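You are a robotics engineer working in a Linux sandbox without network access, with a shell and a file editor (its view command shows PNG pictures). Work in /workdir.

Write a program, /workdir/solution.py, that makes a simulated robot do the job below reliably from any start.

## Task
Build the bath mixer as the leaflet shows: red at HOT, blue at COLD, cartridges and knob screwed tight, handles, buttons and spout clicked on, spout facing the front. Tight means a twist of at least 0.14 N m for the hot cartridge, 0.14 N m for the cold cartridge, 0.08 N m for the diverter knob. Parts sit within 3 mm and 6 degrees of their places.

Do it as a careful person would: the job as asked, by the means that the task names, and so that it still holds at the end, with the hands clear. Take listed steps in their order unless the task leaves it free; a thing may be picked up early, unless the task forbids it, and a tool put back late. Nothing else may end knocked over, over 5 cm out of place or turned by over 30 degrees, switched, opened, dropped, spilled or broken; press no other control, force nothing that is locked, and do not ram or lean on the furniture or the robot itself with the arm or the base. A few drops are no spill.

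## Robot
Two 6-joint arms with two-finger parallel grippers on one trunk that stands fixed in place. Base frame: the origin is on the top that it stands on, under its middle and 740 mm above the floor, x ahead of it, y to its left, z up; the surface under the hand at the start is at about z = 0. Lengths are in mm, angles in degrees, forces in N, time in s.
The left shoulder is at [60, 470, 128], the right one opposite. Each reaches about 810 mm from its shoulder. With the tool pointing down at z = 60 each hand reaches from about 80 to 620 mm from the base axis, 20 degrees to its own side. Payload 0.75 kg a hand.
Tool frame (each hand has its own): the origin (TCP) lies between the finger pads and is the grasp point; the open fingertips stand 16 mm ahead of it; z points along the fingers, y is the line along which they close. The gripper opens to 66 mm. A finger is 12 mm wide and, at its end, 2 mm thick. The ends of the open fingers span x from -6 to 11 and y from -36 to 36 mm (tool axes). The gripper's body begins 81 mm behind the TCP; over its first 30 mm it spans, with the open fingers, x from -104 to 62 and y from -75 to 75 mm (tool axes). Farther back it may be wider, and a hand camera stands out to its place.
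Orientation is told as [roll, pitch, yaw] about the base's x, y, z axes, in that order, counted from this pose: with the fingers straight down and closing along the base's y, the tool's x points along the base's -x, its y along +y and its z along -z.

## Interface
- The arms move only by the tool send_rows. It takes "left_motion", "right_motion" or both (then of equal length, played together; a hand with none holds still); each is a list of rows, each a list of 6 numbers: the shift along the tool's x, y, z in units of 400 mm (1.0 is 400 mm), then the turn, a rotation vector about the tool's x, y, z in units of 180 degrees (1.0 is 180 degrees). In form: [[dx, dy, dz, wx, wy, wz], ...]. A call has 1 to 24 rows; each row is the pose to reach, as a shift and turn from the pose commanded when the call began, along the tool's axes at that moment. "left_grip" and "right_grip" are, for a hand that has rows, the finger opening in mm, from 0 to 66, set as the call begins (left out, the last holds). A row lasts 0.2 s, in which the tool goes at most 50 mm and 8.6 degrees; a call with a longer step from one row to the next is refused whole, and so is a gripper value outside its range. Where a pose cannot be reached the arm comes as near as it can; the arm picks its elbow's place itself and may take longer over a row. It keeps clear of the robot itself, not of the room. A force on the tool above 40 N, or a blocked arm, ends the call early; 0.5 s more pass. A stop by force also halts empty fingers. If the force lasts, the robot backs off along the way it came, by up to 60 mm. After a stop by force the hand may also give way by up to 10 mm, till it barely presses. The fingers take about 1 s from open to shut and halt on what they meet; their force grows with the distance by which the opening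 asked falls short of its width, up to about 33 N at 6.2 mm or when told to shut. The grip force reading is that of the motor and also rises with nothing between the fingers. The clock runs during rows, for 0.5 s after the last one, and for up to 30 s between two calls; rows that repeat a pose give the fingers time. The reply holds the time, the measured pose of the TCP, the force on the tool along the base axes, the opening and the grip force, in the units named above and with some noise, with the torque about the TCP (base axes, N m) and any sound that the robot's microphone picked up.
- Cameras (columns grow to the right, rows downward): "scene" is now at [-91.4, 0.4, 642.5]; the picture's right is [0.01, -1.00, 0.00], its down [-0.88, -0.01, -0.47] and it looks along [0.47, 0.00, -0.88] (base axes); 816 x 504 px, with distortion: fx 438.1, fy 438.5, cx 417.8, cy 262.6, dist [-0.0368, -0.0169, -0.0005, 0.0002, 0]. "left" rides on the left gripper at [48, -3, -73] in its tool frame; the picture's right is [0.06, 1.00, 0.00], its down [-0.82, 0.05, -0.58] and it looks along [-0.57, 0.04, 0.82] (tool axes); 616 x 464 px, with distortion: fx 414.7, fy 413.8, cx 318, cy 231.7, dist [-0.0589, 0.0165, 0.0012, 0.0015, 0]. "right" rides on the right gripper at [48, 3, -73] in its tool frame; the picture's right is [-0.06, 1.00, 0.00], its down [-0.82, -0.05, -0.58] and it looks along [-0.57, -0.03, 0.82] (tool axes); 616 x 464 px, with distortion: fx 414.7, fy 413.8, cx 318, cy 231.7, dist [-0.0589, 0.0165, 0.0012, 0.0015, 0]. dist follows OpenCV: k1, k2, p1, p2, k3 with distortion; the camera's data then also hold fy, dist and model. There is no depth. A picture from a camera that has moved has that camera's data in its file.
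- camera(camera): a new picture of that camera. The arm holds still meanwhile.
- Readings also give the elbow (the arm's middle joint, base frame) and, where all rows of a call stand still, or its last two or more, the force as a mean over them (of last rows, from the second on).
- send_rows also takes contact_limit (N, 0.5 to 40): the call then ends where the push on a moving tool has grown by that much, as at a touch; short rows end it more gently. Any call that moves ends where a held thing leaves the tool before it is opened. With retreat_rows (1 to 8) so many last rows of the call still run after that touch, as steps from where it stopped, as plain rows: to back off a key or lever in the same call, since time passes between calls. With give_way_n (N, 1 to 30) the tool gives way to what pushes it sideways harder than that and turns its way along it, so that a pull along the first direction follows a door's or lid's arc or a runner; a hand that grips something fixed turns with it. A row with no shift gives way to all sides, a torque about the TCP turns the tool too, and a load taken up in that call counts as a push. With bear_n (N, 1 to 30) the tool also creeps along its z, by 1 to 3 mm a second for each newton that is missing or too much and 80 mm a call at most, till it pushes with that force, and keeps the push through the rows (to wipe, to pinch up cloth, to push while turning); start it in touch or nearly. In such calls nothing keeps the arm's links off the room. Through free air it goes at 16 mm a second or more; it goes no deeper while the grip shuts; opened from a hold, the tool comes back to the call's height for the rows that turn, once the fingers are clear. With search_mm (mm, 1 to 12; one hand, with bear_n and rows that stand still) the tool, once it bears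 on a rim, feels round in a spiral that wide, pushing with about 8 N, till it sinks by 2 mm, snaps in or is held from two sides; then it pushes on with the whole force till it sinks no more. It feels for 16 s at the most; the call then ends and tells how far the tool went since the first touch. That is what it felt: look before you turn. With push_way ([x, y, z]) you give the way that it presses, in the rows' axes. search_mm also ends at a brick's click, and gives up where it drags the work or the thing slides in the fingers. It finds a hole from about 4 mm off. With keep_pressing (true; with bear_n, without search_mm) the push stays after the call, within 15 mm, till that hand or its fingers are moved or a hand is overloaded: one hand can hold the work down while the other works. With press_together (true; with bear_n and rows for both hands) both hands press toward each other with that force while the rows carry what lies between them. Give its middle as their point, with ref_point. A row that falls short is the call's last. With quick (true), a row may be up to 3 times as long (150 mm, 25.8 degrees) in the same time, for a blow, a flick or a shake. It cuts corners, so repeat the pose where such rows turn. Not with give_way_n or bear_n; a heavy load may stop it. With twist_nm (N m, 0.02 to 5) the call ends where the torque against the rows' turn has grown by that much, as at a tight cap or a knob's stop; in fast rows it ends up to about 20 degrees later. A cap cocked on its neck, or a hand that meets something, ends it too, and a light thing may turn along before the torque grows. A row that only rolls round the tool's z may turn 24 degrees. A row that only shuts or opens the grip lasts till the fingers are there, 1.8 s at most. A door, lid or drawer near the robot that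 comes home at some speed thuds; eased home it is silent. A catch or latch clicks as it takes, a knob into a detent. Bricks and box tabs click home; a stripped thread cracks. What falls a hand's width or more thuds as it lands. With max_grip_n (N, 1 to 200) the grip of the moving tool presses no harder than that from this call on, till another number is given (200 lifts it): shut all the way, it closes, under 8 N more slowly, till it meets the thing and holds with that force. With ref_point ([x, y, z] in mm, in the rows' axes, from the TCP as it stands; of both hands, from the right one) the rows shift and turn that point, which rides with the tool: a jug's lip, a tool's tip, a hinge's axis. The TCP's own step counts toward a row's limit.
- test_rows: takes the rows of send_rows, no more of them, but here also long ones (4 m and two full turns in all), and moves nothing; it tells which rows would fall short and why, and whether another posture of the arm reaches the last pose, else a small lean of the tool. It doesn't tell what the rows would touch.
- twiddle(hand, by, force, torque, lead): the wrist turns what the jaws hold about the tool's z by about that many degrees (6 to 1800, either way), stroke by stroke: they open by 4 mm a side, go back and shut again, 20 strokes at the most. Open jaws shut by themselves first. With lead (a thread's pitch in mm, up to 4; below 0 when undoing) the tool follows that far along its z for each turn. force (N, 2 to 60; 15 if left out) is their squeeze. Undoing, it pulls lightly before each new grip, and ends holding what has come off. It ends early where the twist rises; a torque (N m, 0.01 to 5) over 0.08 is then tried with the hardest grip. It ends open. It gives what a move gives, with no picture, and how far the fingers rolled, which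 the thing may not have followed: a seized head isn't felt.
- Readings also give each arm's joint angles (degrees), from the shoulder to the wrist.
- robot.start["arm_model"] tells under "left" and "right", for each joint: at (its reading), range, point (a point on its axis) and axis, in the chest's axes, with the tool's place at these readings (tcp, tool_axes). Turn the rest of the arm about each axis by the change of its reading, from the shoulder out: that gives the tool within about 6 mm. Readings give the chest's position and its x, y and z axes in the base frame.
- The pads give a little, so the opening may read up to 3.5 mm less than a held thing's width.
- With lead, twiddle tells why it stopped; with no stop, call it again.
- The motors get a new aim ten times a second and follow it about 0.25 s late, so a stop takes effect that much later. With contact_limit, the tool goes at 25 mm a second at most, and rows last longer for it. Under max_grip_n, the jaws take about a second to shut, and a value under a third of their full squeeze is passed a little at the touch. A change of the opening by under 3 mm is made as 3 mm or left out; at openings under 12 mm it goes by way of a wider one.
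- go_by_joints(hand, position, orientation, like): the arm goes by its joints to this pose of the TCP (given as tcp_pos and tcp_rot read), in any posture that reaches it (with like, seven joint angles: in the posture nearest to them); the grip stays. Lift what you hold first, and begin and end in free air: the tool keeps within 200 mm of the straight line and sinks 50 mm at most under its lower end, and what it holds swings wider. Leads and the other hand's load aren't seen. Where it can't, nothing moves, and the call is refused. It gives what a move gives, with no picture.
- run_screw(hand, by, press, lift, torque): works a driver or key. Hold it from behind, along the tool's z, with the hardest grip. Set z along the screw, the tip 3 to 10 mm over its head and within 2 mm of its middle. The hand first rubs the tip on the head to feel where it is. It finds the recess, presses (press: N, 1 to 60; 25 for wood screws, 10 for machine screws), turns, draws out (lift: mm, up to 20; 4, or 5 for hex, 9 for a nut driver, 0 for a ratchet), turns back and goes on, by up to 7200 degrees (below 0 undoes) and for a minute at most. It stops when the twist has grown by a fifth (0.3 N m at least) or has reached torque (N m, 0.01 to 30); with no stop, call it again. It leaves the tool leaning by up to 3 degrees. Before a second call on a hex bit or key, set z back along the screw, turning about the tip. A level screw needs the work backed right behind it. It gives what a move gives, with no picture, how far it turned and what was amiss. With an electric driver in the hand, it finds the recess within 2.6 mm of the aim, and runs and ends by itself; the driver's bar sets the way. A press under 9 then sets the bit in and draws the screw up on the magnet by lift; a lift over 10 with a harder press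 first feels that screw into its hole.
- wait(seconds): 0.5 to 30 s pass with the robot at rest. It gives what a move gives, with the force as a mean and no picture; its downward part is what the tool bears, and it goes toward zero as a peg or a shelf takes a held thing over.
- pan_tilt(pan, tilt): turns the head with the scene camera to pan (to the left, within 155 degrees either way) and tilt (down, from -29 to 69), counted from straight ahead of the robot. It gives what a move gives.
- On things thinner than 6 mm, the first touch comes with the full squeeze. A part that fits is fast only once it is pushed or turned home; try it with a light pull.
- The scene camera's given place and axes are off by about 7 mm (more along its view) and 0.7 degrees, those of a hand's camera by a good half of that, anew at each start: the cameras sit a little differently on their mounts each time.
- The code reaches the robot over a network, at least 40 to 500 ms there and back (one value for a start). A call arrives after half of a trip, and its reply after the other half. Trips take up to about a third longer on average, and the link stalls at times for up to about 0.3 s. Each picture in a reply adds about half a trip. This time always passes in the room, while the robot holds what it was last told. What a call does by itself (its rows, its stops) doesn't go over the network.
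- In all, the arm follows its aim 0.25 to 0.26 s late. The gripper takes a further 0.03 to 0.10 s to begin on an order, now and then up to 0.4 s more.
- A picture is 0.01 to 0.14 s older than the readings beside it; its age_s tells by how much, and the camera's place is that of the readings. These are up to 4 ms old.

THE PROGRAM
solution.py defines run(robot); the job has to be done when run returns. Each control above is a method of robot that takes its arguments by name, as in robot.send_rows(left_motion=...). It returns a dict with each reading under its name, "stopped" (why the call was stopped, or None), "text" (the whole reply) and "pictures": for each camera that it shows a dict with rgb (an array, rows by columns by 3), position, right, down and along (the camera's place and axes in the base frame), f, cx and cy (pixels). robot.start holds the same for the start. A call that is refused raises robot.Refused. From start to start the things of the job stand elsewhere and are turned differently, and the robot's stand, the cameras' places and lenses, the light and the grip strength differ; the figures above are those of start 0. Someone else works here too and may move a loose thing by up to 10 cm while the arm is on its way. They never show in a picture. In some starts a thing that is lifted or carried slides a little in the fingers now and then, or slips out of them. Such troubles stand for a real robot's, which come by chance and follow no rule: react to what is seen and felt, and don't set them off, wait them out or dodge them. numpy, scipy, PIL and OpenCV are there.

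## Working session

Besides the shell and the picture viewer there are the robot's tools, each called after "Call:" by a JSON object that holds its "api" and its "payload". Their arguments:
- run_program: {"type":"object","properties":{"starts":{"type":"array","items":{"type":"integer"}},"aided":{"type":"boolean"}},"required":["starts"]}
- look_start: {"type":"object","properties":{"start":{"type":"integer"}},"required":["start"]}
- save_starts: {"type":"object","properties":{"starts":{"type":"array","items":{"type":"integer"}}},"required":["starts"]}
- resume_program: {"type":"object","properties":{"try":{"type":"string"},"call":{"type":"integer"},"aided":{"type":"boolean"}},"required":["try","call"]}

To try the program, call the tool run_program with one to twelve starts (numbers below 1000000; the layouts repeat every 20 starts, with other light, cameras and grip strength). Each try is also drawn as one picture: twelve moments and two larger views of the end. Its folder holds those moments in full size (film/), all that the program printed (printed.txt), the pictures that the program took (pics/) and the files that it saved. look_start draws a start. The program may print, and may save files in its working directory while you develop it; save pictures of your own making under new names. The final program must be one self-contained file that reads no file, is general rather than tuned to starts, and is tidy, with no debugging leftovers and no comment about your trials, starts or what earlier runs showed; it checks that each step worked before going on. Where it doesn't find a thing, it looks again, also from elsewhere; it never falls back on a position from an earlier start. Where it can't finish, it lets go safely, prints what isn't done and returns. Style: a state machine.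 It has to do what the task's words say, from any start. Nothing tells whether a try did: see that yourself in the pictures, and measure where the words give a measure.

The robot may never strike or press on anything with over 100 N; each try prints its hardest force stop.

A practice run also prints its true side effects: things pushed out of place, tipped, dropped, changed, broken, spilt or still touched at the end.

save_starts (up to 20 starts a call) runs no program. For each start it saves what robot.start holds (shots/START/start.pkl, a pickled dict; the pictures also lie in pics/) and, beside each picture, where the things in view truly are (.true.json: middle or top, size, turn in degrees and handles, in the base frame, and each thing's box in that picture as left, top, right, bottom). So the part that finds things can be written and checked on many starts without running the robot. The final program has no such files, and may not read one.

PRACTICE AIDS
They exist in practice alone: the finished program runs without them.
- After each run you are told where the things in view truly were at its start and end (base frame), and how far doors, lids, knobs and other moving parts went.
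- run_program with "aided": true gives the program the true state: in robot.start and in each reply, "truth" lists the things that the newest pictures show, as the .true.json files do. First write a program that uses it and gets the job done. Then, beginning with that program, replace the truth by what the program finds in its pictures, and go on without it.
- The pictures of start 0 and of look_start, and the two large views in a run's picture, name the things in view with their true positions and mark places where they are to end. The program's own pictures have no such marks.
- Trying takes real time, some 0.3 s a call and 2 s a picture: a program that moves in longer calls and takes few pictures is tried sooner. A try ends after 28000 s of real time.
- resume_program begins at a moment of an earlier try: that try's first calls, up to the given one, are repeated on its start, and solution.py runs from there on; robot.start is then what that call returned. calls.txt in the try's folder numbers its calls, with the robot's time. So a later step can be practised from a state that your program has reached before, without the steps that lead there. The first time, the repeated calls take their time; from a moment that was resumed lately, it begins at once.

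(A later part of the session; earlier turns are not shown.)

View /workdir/pics/a.png

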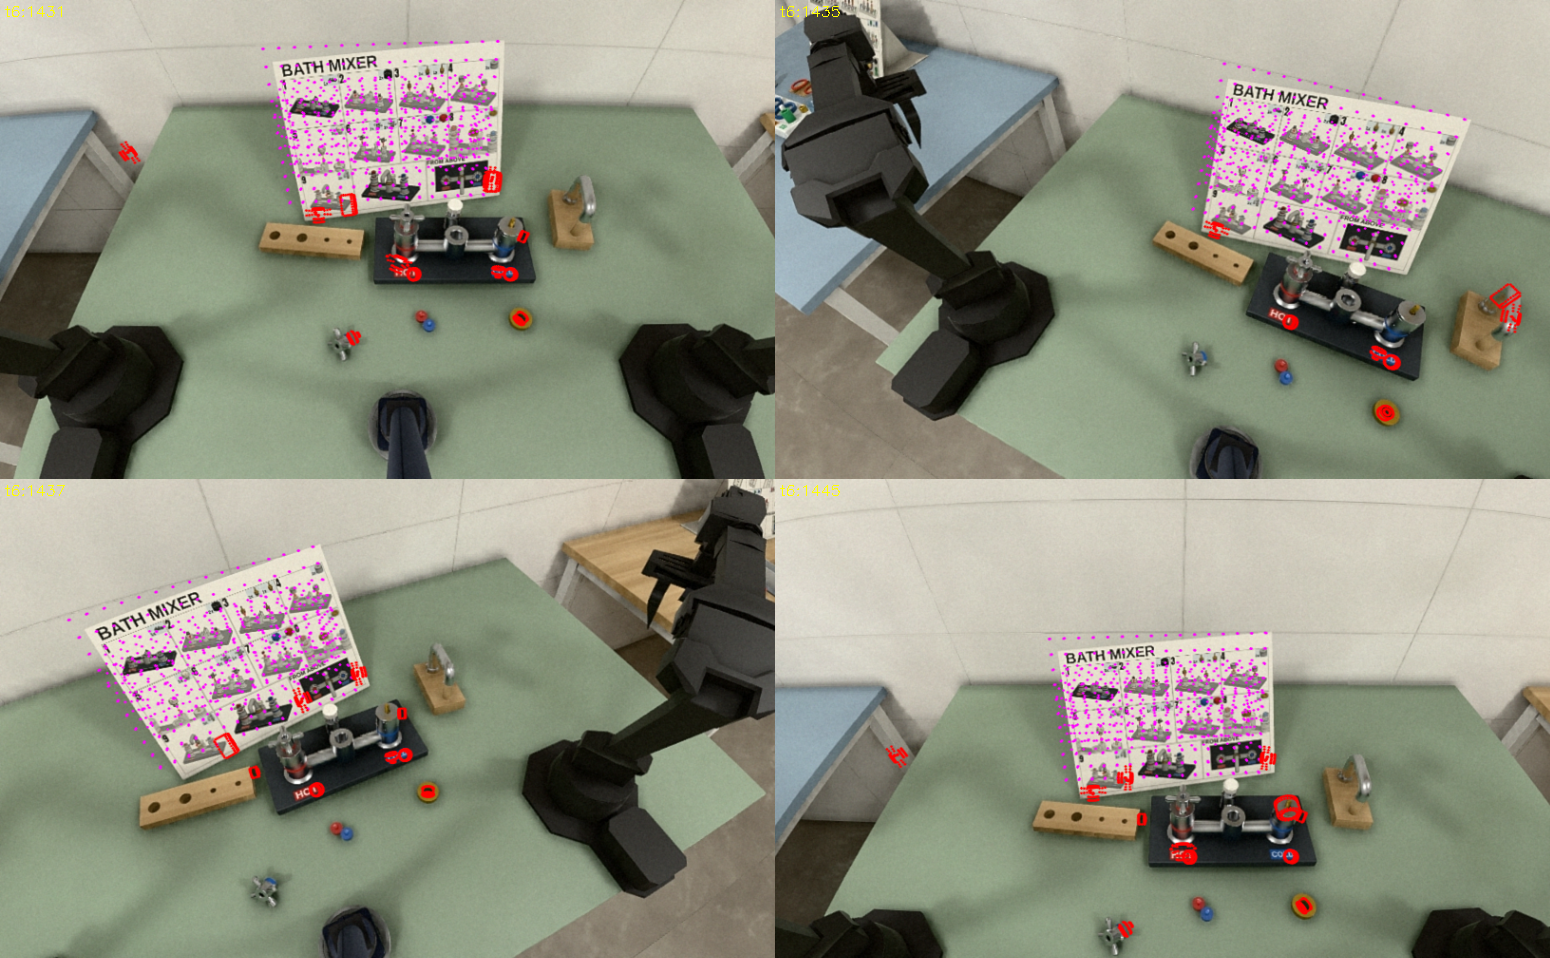

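```bash
cd /workdir/dev; cp -r src src_037; wc -l src/*; cat src/00_head* src/10_geometry* src/20_vision*
```

```text
    13 src/00_head.py
   215 src/10_geometry.py
   257 src/20_vision.py
    63 src/30_body.py
   163 src/35_parts.py
    74 src/36_finding.py
   329 src/40_arm.py
   147 src/50_table.py
    34 src/55_steps.py
   245 src/60_planning.py
   605 src/70_job.py
  2145 total
"""Builds the bath mixer of the leaflet with two soft arms and three cameras.

Lengths are in mm and angles in degrees. Things are found by fitting their outlines to the edges
in a picture. The mixer body is the gauge for everything else: it corrects the head camera and
calibrates both arms. The job itself is the state machine in class Job, at the end.
"""
from dataclasses import dataclass, field
from enum import Enum, auto
from functools import cached_property

import cv2
import numpy as np
from scipy.optimize import least_squares
# ---------------------------------------------------------------- geometry

X, Y, Z = np.eye(3)
DOWN = np.diag([-1.0, 1.0, -1.0])


def norm(v):
    return float(np.linalg.norm(v))


def unit(v):
    return np.asarray(v, float) / (norm(v) + 1e-12)


def wrap(angle, period=360.0):
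    return (angle + period / 2) % period - period / 2


def heading(v):
    return float(np.degrees(np.arctan2(v[1], v[0])))


def angle_between(a, b):
    return float(np.degrees(np.arccos(np.clip(unit(a) @ unit(b), -1, 1))))


def rotation(vector):
    """The matrix of a rotation vector."""
    return cv2.Rodrigues(np.radians(np.asarray(vector, float)))[0]


def rotation_vector(matrix):
    skew = np.array([matrix[2, 1] - matrix[1, 2], matrix[0, 2] - matrix[2, 0],
                     matrix[1, 0] - matrix[0, 1]]) / 2
    cosine = (np.trace(matrix) - 1) / 2
    if cosine < -0.99:
        return np.degrees(cv2.Rodrigues(matrix)[0].ravel())
    return unit(skew) * np.degrees(np.arctan2(norm(skew), cosine))


def turn_onto(a, b):
    """The smallest rotation that takes direction a to direction b."""
    return rotation(unit(np.cross(a, b)) * angle_between(a, b))


def orthonormal(matrix):
    u, _, vt = np.linalg.svd(np.asarray(matrix, float))
    return u @ vt


class Pose:
    """A position p and axes R (columns)."""

    def __init__(self, p=(0, 0, 0), R=np.eye(3)):
        self.p = np.array(p, float)
        self.R = np.array(R, float)

    @staticmethod
    def upright(p, yaw=0.0):
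        return Pose(p, rotation(yaw * Z))

    def __matmul__(self, other):
        return Pose(self.p + self.R @ other.p, self.R @ other.R)

    def __call__(self, points):
        return np.asarray(points, float) @ self.R.T + self.p

    def inv(self):
        return Pose(-self.R.T @ self.p, self.R.T)

    def shifted(self, by):
        return Pose(self.p + by, self.R)

    def turned(self, R, about):
        return Pose(about + R @ (self.p - about), R @ self.R)

    def toward(self, other, share):
        turn = rotation_vector(other.R @ self.R.T)
        return Pose(self.p + share * (other.p - self.p), rotation(share * turn) @ self.R)

    @property
    def yaw(self):
        return heading(self.R[:, 0])

    @property
    def tilt(self):
        return angle_between(self.R[:, 2], Z)


@dataclass
class Rod:
    """A solid cylinder from a to b."""
    a: np.ndarray
    b: np.ndarray
    r: float

    def __post_init__(self):
        self.a, self.b = np.array(self.a, float), np.array(self.b, float)
        self.length = norm(self.b - self.a)
        self.axis = (self.b - self.a) / self.length
        self.middle, self.bound = (self.a + self.b) / 2, np.hypot(self.length / 2, self.r)

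    @staticmethod
    def post(r, z0, z1, x=0.0, y=0.0):
        return Rod([x, y, z0], [x, y, z1], r)

    def at(self, pose):
        return Rod(pose(self.a), pose(self.b), self.r)

    def skin(self, spacing=12.0):
        """Points on its surface."""
        ring = corners(4 * int(2 * self.r / spacing + 1.5), self.r, 0) @ turn_onto(Z, self.axis + 1e-6 * X).T
        return np.vstack([at + ring for at in np.linspace(self.a, self.b, int(self.length / spacing) + 2)])

    def distance(self, points):
        along = (points - self.a) @ self.axis
        off = np.linalg.norm(points - self.a - along[:, None] * self.axis, axis=1) - self.r
        out = np.abs(along - self.length / 2) - self.length / 2
        return np.hypot(np.maximum(off, 0), np.maximum(out, 0)) + np.minimum(np.maximum(off, out), 0)

    def hides(self, points, eye):
        """Which of the points lie behind the rod, seen from the eye."""
        sight = eye - points
        sight /= np.linalg.norm(sight, axis=1)[:, None]
        height, climb = (points - self.a) @ self.axis, sight @ self.axis
        start = points - self.a - height[:, None] * self.axis
        across = sight - climb[:, None] * self.axis
        a, b = (across ** 2).sum(1) + 1e-12, (start * across).sum(1)
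        root = np.sqrt(np.maximum(b * b - a * ((start ** 2).sum(1) - self.r ** 2), 0))
        climb = np.where(np.abs(climb) < 1e-9, 1e-9, climb)
        ends = np.sort([-height / climb, (self.length - height) / climb], axis=0)
        enter = np.maximum(np.maximum((-b - root) / a, ends[0]), 0)
        return np.minimum((-b + root) / a, ends[1]) - enter > 1.5


@dataclass
class Box:
    """A solid box with its middle at pose."""
    pose: Pose
    half: tuple

    def __post_init__(self):
        self.middle, self.bound = self.pose.p, norm(self.half)

    def at(self, pose):
        return Box(pose @ self.pose, self.half)

    def skin(self, spacing=16.0):
        """Points on its surface."""
        steps = [np.linspace(-1, 1, int(2 * half / spacing) + 2) for half in self.half]
        grid = np.stack(np.meshgrid(*steps), -1).reshape(-1, 3)
        return self.pose(grid[np.abs(grid).max(1) == 1] * self.half)

    def distance(self, points):
        out = np.abs((points - self.pose.p) @ self.pose.R) - self.half
        return np.linalg.norm(np.maximum(out, 0), axis=1) + np.minimum(out.max(1), 0)

    def hides(self, points, eye):
        start = (points - self.pose.p) @ self.pose.R
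        sight = (eye - points) @ self.pose.R
        sight /= np.linalg.norm(sight, axis=1)[:, None]
        sight = np.where(np.abs(sight) < 1e-9, 1e-9, sight)
        ends = np.sort([(-start - self.half) / sight, (self.half - start) / sight], axis=0)
        return ends[1].min(1) - np.maximum(ends[0].max(1), 0) > 1.5


def gaps(points, solids, far=40.0):
    """The distance from the points to each solid, up to far."""
    low, high = points.min(0), points.max(0)
    middles = np.array([solid.middle for solid in solids]).reshape(-1, 3)
    near = np.linalg.norm(middles - middles.clip(low, high), axis=1) - [solid.bound for solid in solids] < far
    return np.array([min(solid.distance(points).min(), far) if close else far for solid, close in zip(solids, near)])


# A curve is an array with a point and its tangent in each row.

def circle(r, z, count=40, x=0.0, y=0.0):
    a = (np.arange(count) + 0.5) * 2 * np.pi / count
    return np.c_[x + r * np.cos(a), y + r * np.sin(a), z + 0 * a, -np.sin(a), np.cos(a), 0 * a]


def line(a, b, count=10, trim=0.08):
    a, b = np.array(a, float), np.array(b, float)
    share = np.linspace(trim, 1 - trim, count)[:, None]
    return np.c_[a + share * (b - a), np.tile(unit(b - a), (count, 1))]


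def polygon(points, count=8, trim=0.12):
    return np.vstack([line(a, b, count, trim) for a, b in zip(points, np.roll(points, -1, 0))])


def corners(count, r, z, turn=0.0):
    a = np.radians(turn + np.arange(count) * 360 / count)
    return np.c_[r * np.cos(a), r * np.sin(a), z + 0 * a]


def flanks(rod, eye, count=6, end_r=None):
    """The two lines that bound a rod (with end_r, a cone) for the eye."""
    to_eye = eye - rod.a
    to_eye = to_eye - rod.axis * (to_eye @ rod.axis)
    near = min(rod.r / (norm(to_eye) + 1e-9), 0.99)
    side = np.cross(rod.axis, unit(to_eye)) * np.sqrt(1 - near * near)
    spokes = [near * unit(to_eye) + sign * side for sign in (1, -1)]
    return np.vstack([line(rod.a + rod.r * s, rod.b + (end_r or rod.r) * s, count, 0.12) for s in spokes])


def placed(curve, pose):
    return np.c_[pose(curve[:, :3]), curve[:, 3:] @ pose.R.T]


def seen_past(curve, solids, eye):
    """The part of a curve that the solids do not hide."""
    for solid in solids:
        curve = curve[~solid.hides(curve[:, :3], eye)]
    return curve
# ---------------------------------------------------------------- pictures and outline fitting

DIRECTIONS = 12
PAD = 200       # blurred edge maps have this border, so that outlines may slide out of the picture


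def ramp(values, low, high):
    return np.clip((values - low) / (high - low), 0, 1)


def table_colour(rgb):
    """The colour of the green table top in a picture that shows a fair part of it."""
    pixels = rgb.reshape(-1, 3)[::7] + 1.0
    pixels = pixels[pixels[:, 1] > 45]
    red, blue = np.log(pixels[:, [0, 2]] / pixels[:, 1:2]).T
    plain = (red < 0.15) & (np.abs(blue + 0.2) < 0.45)
    pixels, tint = pixels[plain], (red + blue)[plain]
    level = np.percentile(tint, 15)
    for _ in range(4):
        level = np.median(tint[np.abs(tint - level) < 0.07])
    return np.median(pixels[np.abs(tint - level) < 0.07], axis=0)


class View:
    """A picture with the pose of its camera (x right, y down, z along)."""

    def __init__(self, picture, table=None):
        self.rgb = np.asarray(picture["rgb"])
        self.height, self.width = self.rgb.shape[:2]
        self.smooth = cv2.GaussianBlur(self.rgb.astype(np.float32), (0, 0), 0.8)
        axes = np.array([picture["right"], picture["down"], picture["along"]], float).T
        self.pose = Pose(picture["position"], orthonormal(axes))
        self.focal = np.array([picture["f"], picture.get("fy", picture["f"])], float)
        self.centre = np.array([picture["cx"], picture["cy"]], float) - 0.5
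        self.dist = np.array(picture.get("dist", np.zeros(5)), float)
        self.clear = np.ones((self.height, self.width), bool)
        self.table = table_colour(self.smooth) if table is None else table
        self.screens = []       # what stands between the camera and the table
        self._paints, self._energy = None, {}

    @property
    def eye(self):
        return self.pose.p

    def project(self, points):
        local = (np.asarray(points, float) - self.pose.p) @ self.pose.R
        depth = np.maximum(local[..., 2], 1.0)
        x, y = np.clip(local[..., 0] / depth, -1.6, 1.6), np.clip(local[..., 1] / depth, -1.6, 1.6)
        r2 = np.minimum(x * x + y * y, 2.0)
        k1, k2, p1, p2, k3 = self.dist
        radial = 1 + r2 * (k1 + r2 * (k2 + r2 * k3))
        bent = [x * radial + 2 * p1 * x * y + p2 * (r2 + 2 * x * x),
                y * radial + p1 * (r2 + 2 * y * y) + 2 * p2 * x * y]
        return np.stack(bent, -1) * self.focal + self.centre

    def rays(self, pixels):
        flat = (np.array(pixels, float).reshape(-1, 1, 2) - self.centre) / self.focal
        if not len(flat):
            return np.zeros((0, 3))
        flat = cv2.undistortPoints(flat, np.eye(3), self.dist).reshape(-1, 2)
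        return np.c_[flat, np.ones(len(flat))] @ self.pose.R.T

    def on_level(self, pixels, z):
        """Where the rays of these pixels meet the level z."""
        rays = self.rays(pixels)
        return self.eye + rays * ((z - self.eye[2]) / np.minimum(rays[:, 2], -1e-3))[:, None]

    def scale(self, point):
        """Pixels to a mm at that point."""
        return self.focal[0] / max((point - self.eye) @ self.pose.R[:, 2], 20.0)

    def shows(self, pixels, margin=3):
        inside = ((pixels > margin) & (pixels < np.array([self.width, self.height]) - 1 - margin)).all(1)
        column, row = np.round(pixels[inside]).astype(int).T
        inside[inside] = self.clear[row, column]
        return inside

    def paints(self):
        """For each paint a map, from 0 to 1, of how well the pixels match it."""
        if self._paints is None:
            ratio = np.log((self.smooth + 8) / (self.table + 8)).astype(np.float32)
            light, red, blue = ratio[..., 1], ratio[..., 0] - ratio[..., 1], ratio[..., 2] - ratio[..., 1]
            lit = ramp(ratio.max(2), -1.5, -1.0)
            plain = ramp(np.hypot(red - 0.1, blue - 0.1), 0.16, 0.09)
            self._paints = {
                "table": ramp(np.hypot(red, 0.7 * blue + 0.01), 0.1, 0.05) * lit,
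                "black": ramp(ratio.max(2), -0.8, -1.3),
                "chrome": plain * ramp(red + blue, 0.04, 0.13) * ramp(light, -1.7, -1.2),
                "white": plain * ramp(red + blue, 0.04, 0.12) * ramp(light, -0.1, 0.2),
                "brass": ramp(blue, -0.35, -0.6) * ramp(red, 0.1, 0.2) * ramp(red, 0.85, 0.65) * lit,
                "wood": ramp(np.hypot(red - 0.32, 0.6 * (blue + 0.22)), 0.2, 0.12) * lit,
                "red": ramp(red + 0.35 * np.minimum(blue, 0), 0.35, 0.6) * lit,
                "blue": ramp(blue - red, 0.2, 0.45) * ramp(blue, 0.1, 0.25) * ramp(ratio[..., 2], -1.6, -1.1)}
            self._paints["coloured"] = np.maximum(self._paints["red"], self._paints["blue"])
        return self._paints

    def match(self, paint, points):
        """How well those of the points that are in view match a paint."""
        pixels = self.project(points).reshape(-1, 2)
        column, row = np.round(pixels[self.shows(pixels, 1)]).astype(int).T
        return self.paints()[paint][row, column]

    def sample(self, paint, points):
        """A paint's map at a two-way array of points; 0 out of view."""
        pixels = self.project(points).astype(np.float32)
        return cv2.remap(self.paints()[paint], pixels, None, cv2.INTER_LINEAR)

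    def peaks(self, paint, blur):
        """The pixels where a paint is denser than around them, best first."""
        cover = self.paints()[paint] * self.clear
        density = cv2.GaussianBlur(cover, (0, 0), blur) - cv2.GaussianBlur(cover, (0, 0), 3 * blur)
        rows, columns = np.nonzero((density >= cv2.dilate(density, np.ones((2 * int(blur) + 3,) * 2)))
                                   & (density > 0.07))
        return np.c_[columns, rows][np.argsort(-density[rows, columns])]

    def extent(self, paint, pixel):
        """About how many pixels wide the patch of a paint is that a pixel lies in."""
        painted = self.paints()[paint] * self.clear > 0.6
        _, labels, sizes, _ = cv2.connectedComponentsWithStats(painted.astype(np.uint8))
        label = labels[int(pixel[1]), int(pixel[0])]
        return np.sqrt(sizes[label, cv2.CC_STAT_AREA]) if label else 0.0

    def patches(self, paint, least=4):
        """The middle pixels of the patches of a paint."""
        _, _, sizes, middles = cv2.connectedComponentsWithStats((self.paints()[paint] > 0.5).astype(np.uint8))
        return middles[1:][sizes[1:, cv2.CC_STAT_AREA] >= least]

    def trace(self, curve):
        """The pixels of a curve and its normals there."""
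        pixels = self.project(curve[:, :3])
        along = self.project(curve[:, :3] + 0.1 * curve[:, 3:]) - pixels
        along /= np.linalg.norm(along, axis=1)[:, None] + 1e-12
        return pixels, np.c_[along[:, 1], -along[:, 0]]

    def energy(self, blur=0.0):
        """For each direction a map, from 0 to 1, of how clearly an edge runs across it."""
        if blur not in self._energy and blur:
            self._energy[blur] = [np.pad(cv2.GaussianBlur(m, (0, 0), blur), PAD) for m in self.energy()]
        elif blur not in self._energy:
            gx, gy = cv2.Sobel(self.smooth, -1, 1, 0) / 8, cv2.Sobel(self.smooth, -1, 0, 1) / 8
            xx, xy, yy = [cv2.transform(m, np.ones((1, 3)) / 3) for m in (gx * gx, gx * gy, gy * gy)]
            maps = []
            for a in np.arange(DIRECTIONS) * np.pi / DIRECTIONS:
                c, s = float(np.cos(a)), float(np.sin(a))
                across = np.maximum(xx * c * c + 2 * xy * c * s + yy * s * s, 0)
                edge = np.maximum(np.sqrt(across) - 2 * np.sqrt(np.maximum(xx + yy - across, 0)) - 0.5, 0)
                maps.append(edge / (edge + 3) * self.clear)
            self._energy[blur] = maps
        return self._energy[blur]

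    def nearest_edges(self, pixels, normals, reach):
        """The offset along each normal to the likeliest edge within reach, and its strength."""
        steps = np.arange(-reach - 1, reach + 1.01, 0.5)
        along = np.c_[-normals[:, 1], normals[:, 0]]
        profile = 0
        for aside in (-1, 0, 1):
            at = (pixels + aside * along)[:, None] + steps[None, :, None] * normals[:, None]
            profile = profile + cv2.remap(self.smooth, at.astype(np.float32), None, cv2.INTER_CUBIC,
                                          borderMode=cv2.BORDER_REPLICATE) / 3
        slope = np.sqrt(((profile[:, 2:] - profile[:, :-2]) ** 2).mean(2))
        before, here, after = slope[:, :-2], slope[:, 1:-1], slope[:, 2:]
        steps = steps[2:-2]
        peaks = here * ((here >= before) & (here > after))
        merit = peaks / (peaks + 4) * np.exp(-0.5 * (steps / (0.7 * reach)) ** 2)
        best = np.arange(len(pixels)), merit.argmax(1)
        bend = np.minimum(before[best] - 2 * here[best] + after[best], -1e-6)
        return steps[best[1]] + np.clip(0.25 * (before[best] - after[best]) / bend, -0.5, 0.5), peaks[best]


@dataclass
class Fit:
    """A fitted pose, the share of the outline that lies on edges, and how firm the fit is."""
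    pose: Pose
    support: float = 0.0
    count: int = 0
    information: np.ndarray = None


def direction_bins(normals):
    return np.round(np.arctan2(normals[:, 1], normals[:, 0]) * DIRECTIONS / np.pi).astype(int) % DIRECTIONS


def outline_at(view, outline, pose, screens=()):
    return seen_past(placed(outline(pose.inv()(view.eye)), pose), screens, view.eye)


def search(view, outline, guesses, reach, screens=(), blur=1.5, keep=1, level=False):
    """Slides each guessed pose up to reach pixels over the picture; gives the best poses.

    They keep their distance from the camera or, with level, their height.
    """
    reach = min(int(reach), PAD // 2)
    size, maps = 2 * reach + 1, view.energy(blur)
    offsets = np.arange(-reach, reach + 1) / (reach + 1e-9)
    favour = 1 - 0.08 * (offsets[:, None] ** 2 + offsets[None] ** 2)
    found = []
    for guess in guesses:
        curve = outline_at(view, outline, guess, screens)
        pixels, normals = view.trace(curve)
        near = ((pixels > -reach) & (pixels < np.array([view.width, view.height]) - 1 + reach)).all(1)
        if near.sum() < 8:
            continue
        score = np.zeros((size, size), np.float32)
        for (u, v), k in zip(np.round(pixels[near]).astype(int) + PAD - reach, direction_bins(normals[near])):
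            score += maps[k][v:v + size, u:u + size]
        score *= favour / len(curve)
        middle = curve[near, :3].mean(0)
        depth = (middle - view.eye) @ view.pose.R[:, 2]
        for _ in range(keep):
            v, u = np.unravel_index(score.argmax(), score.shape)
            pixel = view.project(middle) + [u - reach, v - reach]
            there = view.on_level(pixel, middle[2])[0] if level else view.eye + view.rays(pixel)[0] * depth
            found.append((float(score[v, u]), guess.shifted(there - middle)))
            score[max(v - 8, 0):v + 9, max(u - 8, 0):u + 9] = 0
    return [pose for _, pose in sorted(found, key=lambda item: -item[0])[:keep]]


def refine(view, outline, pose, shift, turn, screens=(), reaches=(5, 3, 2), prior=None, pivot=None):
    """Pulls an outline onto the nearest edges.

    shift and turn tell how far the pose may be off the prior, along and about the axes of the
    view's frame; it turns about the pivot.
    """
    prior = prior or pose
    anchor = np.zeros(3) if pivot is None else prior.inv()(pivot)
    stiffness = 1 / np.r_[np.broadcast_to(shift, 3), np.broadcast_to(turn, 3)].clip(1e-3) ** 2
    fit = Fit(pose)
    for reach in reaches:
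        curve = outline_at(view, outline, pose, screens)
        pixels, normals = view.trace(curve)
        shown = view.shows(pixels)
        if shown.sum() < 8:
            return Fit(pose)
        points, pixels, normals = pose.inv()(curve[shown, :3]), pixels[shown], normals[shown]
        offsets, strength = view.nearest_edges(pixels, normals, reach)
        edges = pixels + offsets[:, None] * normals
        for _ in range(3):
            world, centre = pose(points), pose(anchor)
            now = view.project(world)
            miss = ((now - edges) * normals).sum(1)
            slope = np.stack([((view.project(world + 0.01 * axis) - now) * normals).sum(1) / 0.01
                              for axis in (X, Y, Z)], 1)
            jacobian = np.c_[slope, np.radians(np.cross(world - centre, slope))]
            weight = (strength > 2) * strength / (strength + 3) / (1 + (miss / (reach / 4)) ** 2)
            information = jacobian.T @ (jacobian * weight[:, None])
            drift = np.r_[centre - prior(anchor), rotation_vector(pose.R @ prior.R.T)]
            step = -np.linalg.solve(information + np.diag(stiffness),
                                    jacobian.T @ (miss * weight) + stiffness * drift)
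            pose = pose.turned(rotation(step[3:]), centre).shifted(step[:3])
        column, row = np.round(edges).astype(int).clip(0, [view.width - 1, view.height - 1]).T
        clarity = np.array([view.energy()[k][v, u] for k, v, u in zip(direction_bins(normals), row, column)])
        fit = Fit(pose, float(np.mean((np.abs(miss) < 1.0) & (clarity > 0.25))), len(miss), information)
    return fit


def nearer_and_farther(view, poses, depths):
    return [pose.shifted(unit(pose.p - view.eye) * depth) for pose in poses for depth in depths]
```

```bash
cd /workdir/dev; cat src/35_parts* src/36_finding*
```

```text
# ---------------------------------------------------------------- the loose things
# A thing's frame lies at the foot of its axis, with z up as it is mounted.

RED, BLUE = 1, -1


@dataclass(eq=False)
class Shape:
    """What a thing looks like and how it is held."""
    name: str
    height: float
    solids: list
    edges: list                 # curves that are fixed on it
    rounds: list                # rods, with their end radius, whose flanks show
    paints: dict                # for each of its paints, points that have it
    marked: np.ndarray = None   # points that are red or blue
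    period: float = 0.0         # turned by this angle it looks the same; 0 if it is round
    width: float = 0.0          # between the jaws
    tips: float = 0.0           # how high on it the fingertips are
    seat: float = 3.4           # where along the tool's x its axis lies
    jaws: float = 0.0           # the tool's yaw on it, give or take the period
    crown: tuple = ()           # the opening and the height at which fingertips can push it down
    fallen: tuple = ()          # rotation vectors that tip it into the other ways in which it can lie

    def outline(self, eye):
        edges = np.vstack(self.edges)
        curves = [flanks(rod, eye, max(2, int(rod.length / 4)), end_r) for rod, end_r in self.rounds]
        across = np.abs(edges[:, 3:] @ unit(eye - self.middle)) < 0.92
        return seen_past(np.vstack([edges[across], *curves]), self.solids, eye)

    def at(self, pose):
        return [solid.at(pose) for solid in self.solids]

    @cached_property
    def hull(self):
        return np.vstack([solid.skin() for solid in self.solids])

    @cached_property
    def span(self):
        return float(np.ptp(self.hull, axis=0).max())

    @cached_property
    def middle(self):
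        return (self.hull.min(0) + self.hull.max(0)) / 2

    def resting(self, R, level=0.0):
        """Its pose, with its middle over the origin, when it lies on that level with these axes."""
        return Pose(Z * (level - (self.hull @ R.T)[:, 2].min()) - R @ self.middle * [1, 1, 0], R)


def spokes(points):
    return [(Rod(a * [0.42, 0.42, 1], a, 3.6), 5.25) for a in points]


def bend(x, z, r, start):
    a = np.radians(start + np.linspace(0, 90, 5))
    return np.c_[x + r * np.cos(a), 0 * a, z + r * np.sin(a)]


def slab(name, length, width, height, posts=(), holes=()):
    """A wooden block."""
    top = np.array([[1, 1, 0], [-1, 1, 0], [-1, -1, 0], [1, -1, 0]]) * [length / 2, width / 2, 0] + height * Z
    solid = Box(Pose(height / 2 * Z), (length / 2 - 0.8, width / 2 - 0.8, height / 2 - 0.8))
    margins = [[x, y, height] for x in np.linspace(-0.42, 0.42, 7) * length for y in (-0.36 * width, 0.36 * width)]
    edges = [polygon(top, 14), polygon(top * [1, 1, 0], 10)] + list(holes)
    edges += [circle(post.r, post.b[2], 12, *post.b[:2]) for post in posts]
    return Shape(name, height, [solid, *posts], edges, [(post, None) for post in posts],
                 {"wood": np.array(margins)}, period=360 if posts else 180)


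SEAT = Shape("valve seat", 12, [Rod.post(9.65, 0, 12)],
             [circle(9.75, 12, 32), circle(9.75, 0.4, 32), circle(4.9, 12, 16), circle(4.9, 0, 16)],
             [(Rod.post(9.75, 0, 12), None)],
             {"black": corners(8, 6, 8)}, width=19.5, tips=6, fallen=(90 * Y,))
SHROUD = Shape("shroud", 28, [Rod.post(20.4, 0, 28)],
               [circle(20.7, 28, 48), circle(5.1, 28, 20), circle(21, 0.5, 24), circle(21, 22.1, 24),
                circle(15, 0, 32)], [(Rod.post(21, 0, 28), None)],
               {"chrome": np.vstack([corners(8, 11, 28), corners(12, 17, 28), corners(4, 4, 14), corners(4, 4, 21)])},
               width=42, tips=12, crown=(22, 28), fallen=(90 * Y, 180 * Y))
COLLAR = Shape("collar", 11, [Rod(a, a + 11 * Z, 4.2) for a in corners(20, 15, 0)],
               [circle(19.3, 10.5, 48), circle(19.5, 0.3, 32), circle(12.1, 11, 24), circle(10.6, 9.5, 24),
                circle(10.5, 0, 24)], [],
               {"brass": corners(12, 15.5, 9)}, width=39, tips=4, fallen=(90 * Y, 180 * Y))
KNOB = Shape("diverter knob", 29, [Rod.post(13.2, 14.5, 26.5), Rod.post(10.9, 26.5, 29), Rod.post(7.6, 0, 14.5)],
             [polygon(corners(12, 14, 26.5), 3, 0.2), polygon(corners(12, 14, 14.5), 3, 0.2),
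              polygon(corners(12, 11.5, 29), 2, 0.3), circle(7.8, 0, 24), circle(3.5, 0, 12)],
             [(Rod.post(7.8, 0, 14.5), None), (Rod.post(13.8, 14.5, 26.5), None)],
             {"white": np.vstack([corners(4, 3, 26), corners(8, 9, 26)])},
             period=30, width=27, tips=17, seat=0, jaws=15, fallen=(66 * Y, 90 * rotation(15 * Z) @ Y, 180 * Y))
CARTRIDGE = Shape("cartridge", 58,
                  [Rod.post(11.9, 17, 31), Rod.post(3.9, 31, 57), Rod.post(13.1, 12, 17), Rod.post(9.7, 0, 12)],
                  [polygon(corners(6, 13.85, 31, 30), 7), polygon(corners(6, 13.85, 17.1, 30), 4),
                   circle(13.25, 12, 32), circle(2.8, 58, 8), circle(9.8, 0.5, 16)]
                  + [line(a, a + 14 * Z, 2, 0.3) for a in corners(6, 13.85, 17, 30)],
                  [(Rod.post(4, 31, 56), None), (Rod.post(9.8, 0, 12), None)],
                  {"brass": np.vstack([corners(8, 8, 27), [[0, 0, 38], [0, 0, 48]]])}, corners(24, 13.3, 14),
                  period=60, width=24, tips=21, seat=0, jaws=30, fallen=(95 * X, 95 * Y))
HANDLE = Shape("handle", 27,
               [Rod.post(10.8, 0, 27)] + [Rod(s.a, s.b * [1.1, 1.1, 1], 3.6) for s, _ in spokes(corners(4, 26, 19.6))],
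               [circle(10.9, 27, 40), circle(5.5, 27, 20), circle(11.5, 1.3, 24), circle(11.5, 8, 24), circle(4.6, 0, 20)]
               + [line(a - b, a + b, 3, 0) for a, b in zip(corners(4, 28.6, 20.5), corners(4, 1.3, 0, 90))],
               spokes(corners(4, 26, 19.6)),
               {"chrome": np.vstack([corners(4, r, 22) for r in (15, 19, 23)] + [corners(4, 8.3, 27, 45)])},
               corners(24, 11.5, 4.5), period=90, width=22, tips=12, seat=3.9, jaws=45, crown=(13, 27),
               fallen=(44 * Y, 58 * unit(X + Y), 90 * unit(X + Y), 180 * Y))
BUTTON = Shape("button", 17, [Rod.post(10, 7, 16), Rod.post(3.9, 0, 7)],
               [circle(10.5, 15.5, 32), circle(9, 17, 16), circle(10.5, 7, 32), circle(4, 0, 20)],
               [(Rod.post(10.5, 7, 15.5), None), (Rod.post(4, 0, 7), None)],
               {"coloured": np.vstack([corners(3, 2, 14), corners(6, 6, 14)])}, corners(6, 5, 14),
               width=21, tips=9, crown=(6, 17), fallen=(47 * Y, 90 * Y, 180 * Y))

PIPE = np.vstack([[0, 0, 34.5], bend(-26.3, 70.7, 26.6, 0), bend(-70.8, 82.8, 14.4, 90), [-85, 0, 67]])
SPOUT = Shape("spout", 108,
              [Rod(a, b, 10.3) for a, b in zip(PIPE, PIPE[1:])] + [Rod.post(14.5, 22, 30.5), Rod.post(9.4, 0, 35)],
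              [circle(15, 22, 32), circle(15, 30.5, 32), circle(11.2, 34.6, 24), circle(11, 67, 24, -85),
               circle(10.1, 6.2, 24), circle(10.1, 8.8, 24)],
              [(Rod(a, b, 11), None) for a, b in zip(PIPE, PIPE[1:])] + [(Rod.post(9.8, 2, 22), None)],
              {"chrome": np.vstack([PIPE[1:9], line(*PIPE[0:2], 4)[:, :3], line(*PIPE[5:7], 4)[:, :3]]),
               "brass": np.vstack([corners(3, 3, z) for z in (2, 12, 16)])},
              period=360, width=22, tips=40, jaws=180, crown=(24, 33), fallen=(92 * X, -92 * X))

CARTRIDGE_BLOCK = slab("cartridge block", 200, 60, 18)
SPOUT_BLOCK = slab("spout block", 130, 70, 27, [Rod.post(9, 27, 72, -46)], [circle(10.5, 27, 32, 42)])
NESTS = {CARTRIDGE_BLOCK: {CARTRIDGE: 6, BUTTON: 11}, SPOUT_BLOCK: {SPOUT: 5}}     # how high parts stand in them
SPOUT_NEST = Pose([42, 0, 5])
STOCK = {CARTRIDGE_BLOCK: 1, SPOUT_BLOCK: 1, SPOUT: 1, CARTRIDGE: 2, BUTTON: 2, COLLAR: 1, KNOB: 1,
         SEAT: 2, SHROUD: 2, HANDLE: 2}


@dataclass(eq=False)
class Thing:
    shape: Shape
    pose: Pose
    score: float = 0.0          # how well it matched the picture, from 0 to 1
    support: float = 0.0        # the share of its outline that lay on edges
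    redness: float = 0.0        # above 0 if it looks marked red, below if blue
    colour: int = 0             # RED or BLUE once a hand camera has seen the mark
    moves: int = 0              # how often it has been set down on the way

    def note_colour(self, redness):
        self.redness = redness
        if abs(redness) > 0.1:
            self.colour = RED if redness > 0 else BLUE

    @property
    def fallen(self):
        return self.pose.tilt > 20

    @property
    def evidence(self):
        return self.support + min(abs(self.redness), 0.3) / 2

    @property
    def merit(self):
        return self.score + self.evidence

    @property
    def solids(self):
        return self.shape.at(self.pose)

    @property
    def middle(self):
        return self.pose(self.shape.middle)
# ---------------------------------------------------------------- finding things in a picture

def judged(view, shape, fit, screens=()):
    """The thing that a fit stands for, scored by its edges and by those paints that can be seen."""
    matches = [view.match(paint, seen_past(fit.pose(points), screens, view.eye))
               for paint, points in shape.paints.items()]
    shares = [match.mean() for match in matches if len(match) > 2]
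    shown = min(1.0, fit.count / len(outline_at(view, shape.outline, fit.pose)) / 0.55)
    thing = Thing(shape, fit.pose, shown * fit.support * float(np.mean(shares or [0])), shown * fit.support)
    if shape.marked is not None:
        marks = fit.pose(shape.marked)
        thing.redness = float(np.sum(view.match("red", marks) - view.match("blue", marks))) / len(marks)
    return thing


def fit_thing(view, shape, guesses, reach, screens=(), shift=(6, 6, 2), turn=(0.7, 0.7, 8), level=True, keep=3):
    """The best fit of a thing within reach, in mm, of the guessed poses."""
    pixels = max(reach * view.scale(guesses[0].p), 3)
    level = level and unit(view.eye - guesses[0].p)[2] > 0.45
    fits = [refine(view, shape.outline, guess, shift, turn, screens, (4, 3, 2))
            for guess in search(view, shape.outline, guesses, pixels, screens, keep=keep, level=level)]
    return max((judged(view, shape, fit, screens) for fit in fits), default=Thing(shape, guesses[0]),
               key=lambda thing: thing.merit)


def guesses_at(view, shape, lie, level, point, pixel):
    """The poses at every yaw in which a shape rests on a level in that lie, with a point of it at a pixel."""
    scale = view.scale(view.on_level(pixel, level)[0])
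    step = min(15, 350 / np.linalg.norm(shape.hull - point, axis=1).max() / max(1, 0.6 * scale))
    poses = [shape.resting(rotation(yaw * Z) @ lie, level)
             for yaw in np.arange(0, (shape.period if abs(lie[2, 2]) > 0.99 else 360) or 1, step)]
    return [pose.shifted(view.on_level(pixel, pose(point)[2])[0] - pose(point)) for pose in poses]


def spot(view, shape, paint, lies, levels, screens, most=10):
    """Fits of a shape wherever one of its paints shows.

    lies are the axes that it may have, apart from its yaw. levels gives, for points, the level
    that it would rest on there, or nan where it cannot be.
    """
    core, size = shape.paints[paint].mean(0), np.ptp(shape.paints[paint], axis=0).max() / 2
    pixels = view.peaks(paint, 0.55 * min(size, 25) * view.scale(view.on_level(view.centre, 0)[0]))
    points = view.on_level(pixels, shape.resting(lies[0])(core)[2])
    seeds = np.c_[points + levels(points)[:, None] * Z, pixels, levels(points)]
    seeds = seen_past(seeds[np.isfinite(seeds[:, 5])], screens, view.eye)
    found = []
    while len(seeds) and len(found) < most:
        guesses = [guess for lie in lies for guess in guesses_at(view, shape, lie, seeds[0, 5], core, seeds[0, 3:5])]
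        found.append(fit_thing(view, shape, guesses, 5 + 0.6 * size, screens))
        if view.extent(paint, seeds[0, 3:5]) > 2.5 * shape.span * view.scale(seeds[0, :3]):
            found[-1].score /= 2        # likely the corner of something large of the same paint
        seeds = seeds[np.linalg.norm(seeds[:, :3] - seeds[0, :3], axis=1) > 6 + size / 2]
    return found


def leaflet_solids(pose):
    board = Pose([67, 0, 132.5], rotation(26.8 * Y))
    return [Box(board, (3, 210, 149)).at(pose), Box(Pose([140, 0, 80]), (53, 210, 80)).at(pose)]


def find_leaflet(view):
    """The middle of the leaflet's lower edge: white above it, the table in front and beside it."""
    board = np.array([[0.5 * z, y, z] for z in (5, 14) for y in np.linspace(-200, 200, 9)]
                     + [[0.5 * z, y, z] for z in (30, 50) for y in (-200, 200)])
    around = np.array([[x, y, 0] for x in (-8, -20) for y in np.linspace(-200, 200, 9)]
                      + [[x, y, 0] for x in (0, -10) for y in (-225, 225)])
    places = np.mgrid[300:800:6, -500:500:8, 0:1].reshape(3, -1).T
    best = 0.6, None
    for yaw in range(-30, 31, 3):
        score = sum(view.sample(paint, places[:, None] + Pose.upright([0, 0, 0], yaw)(points)).mean(1)
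                    for paint, points in (("white", board), ("table", around))) / 2
        if score.max() > best[0]:
            best = score.max(), Pose.upright(places[score.argmax()], yaw)
    return best[1]
```

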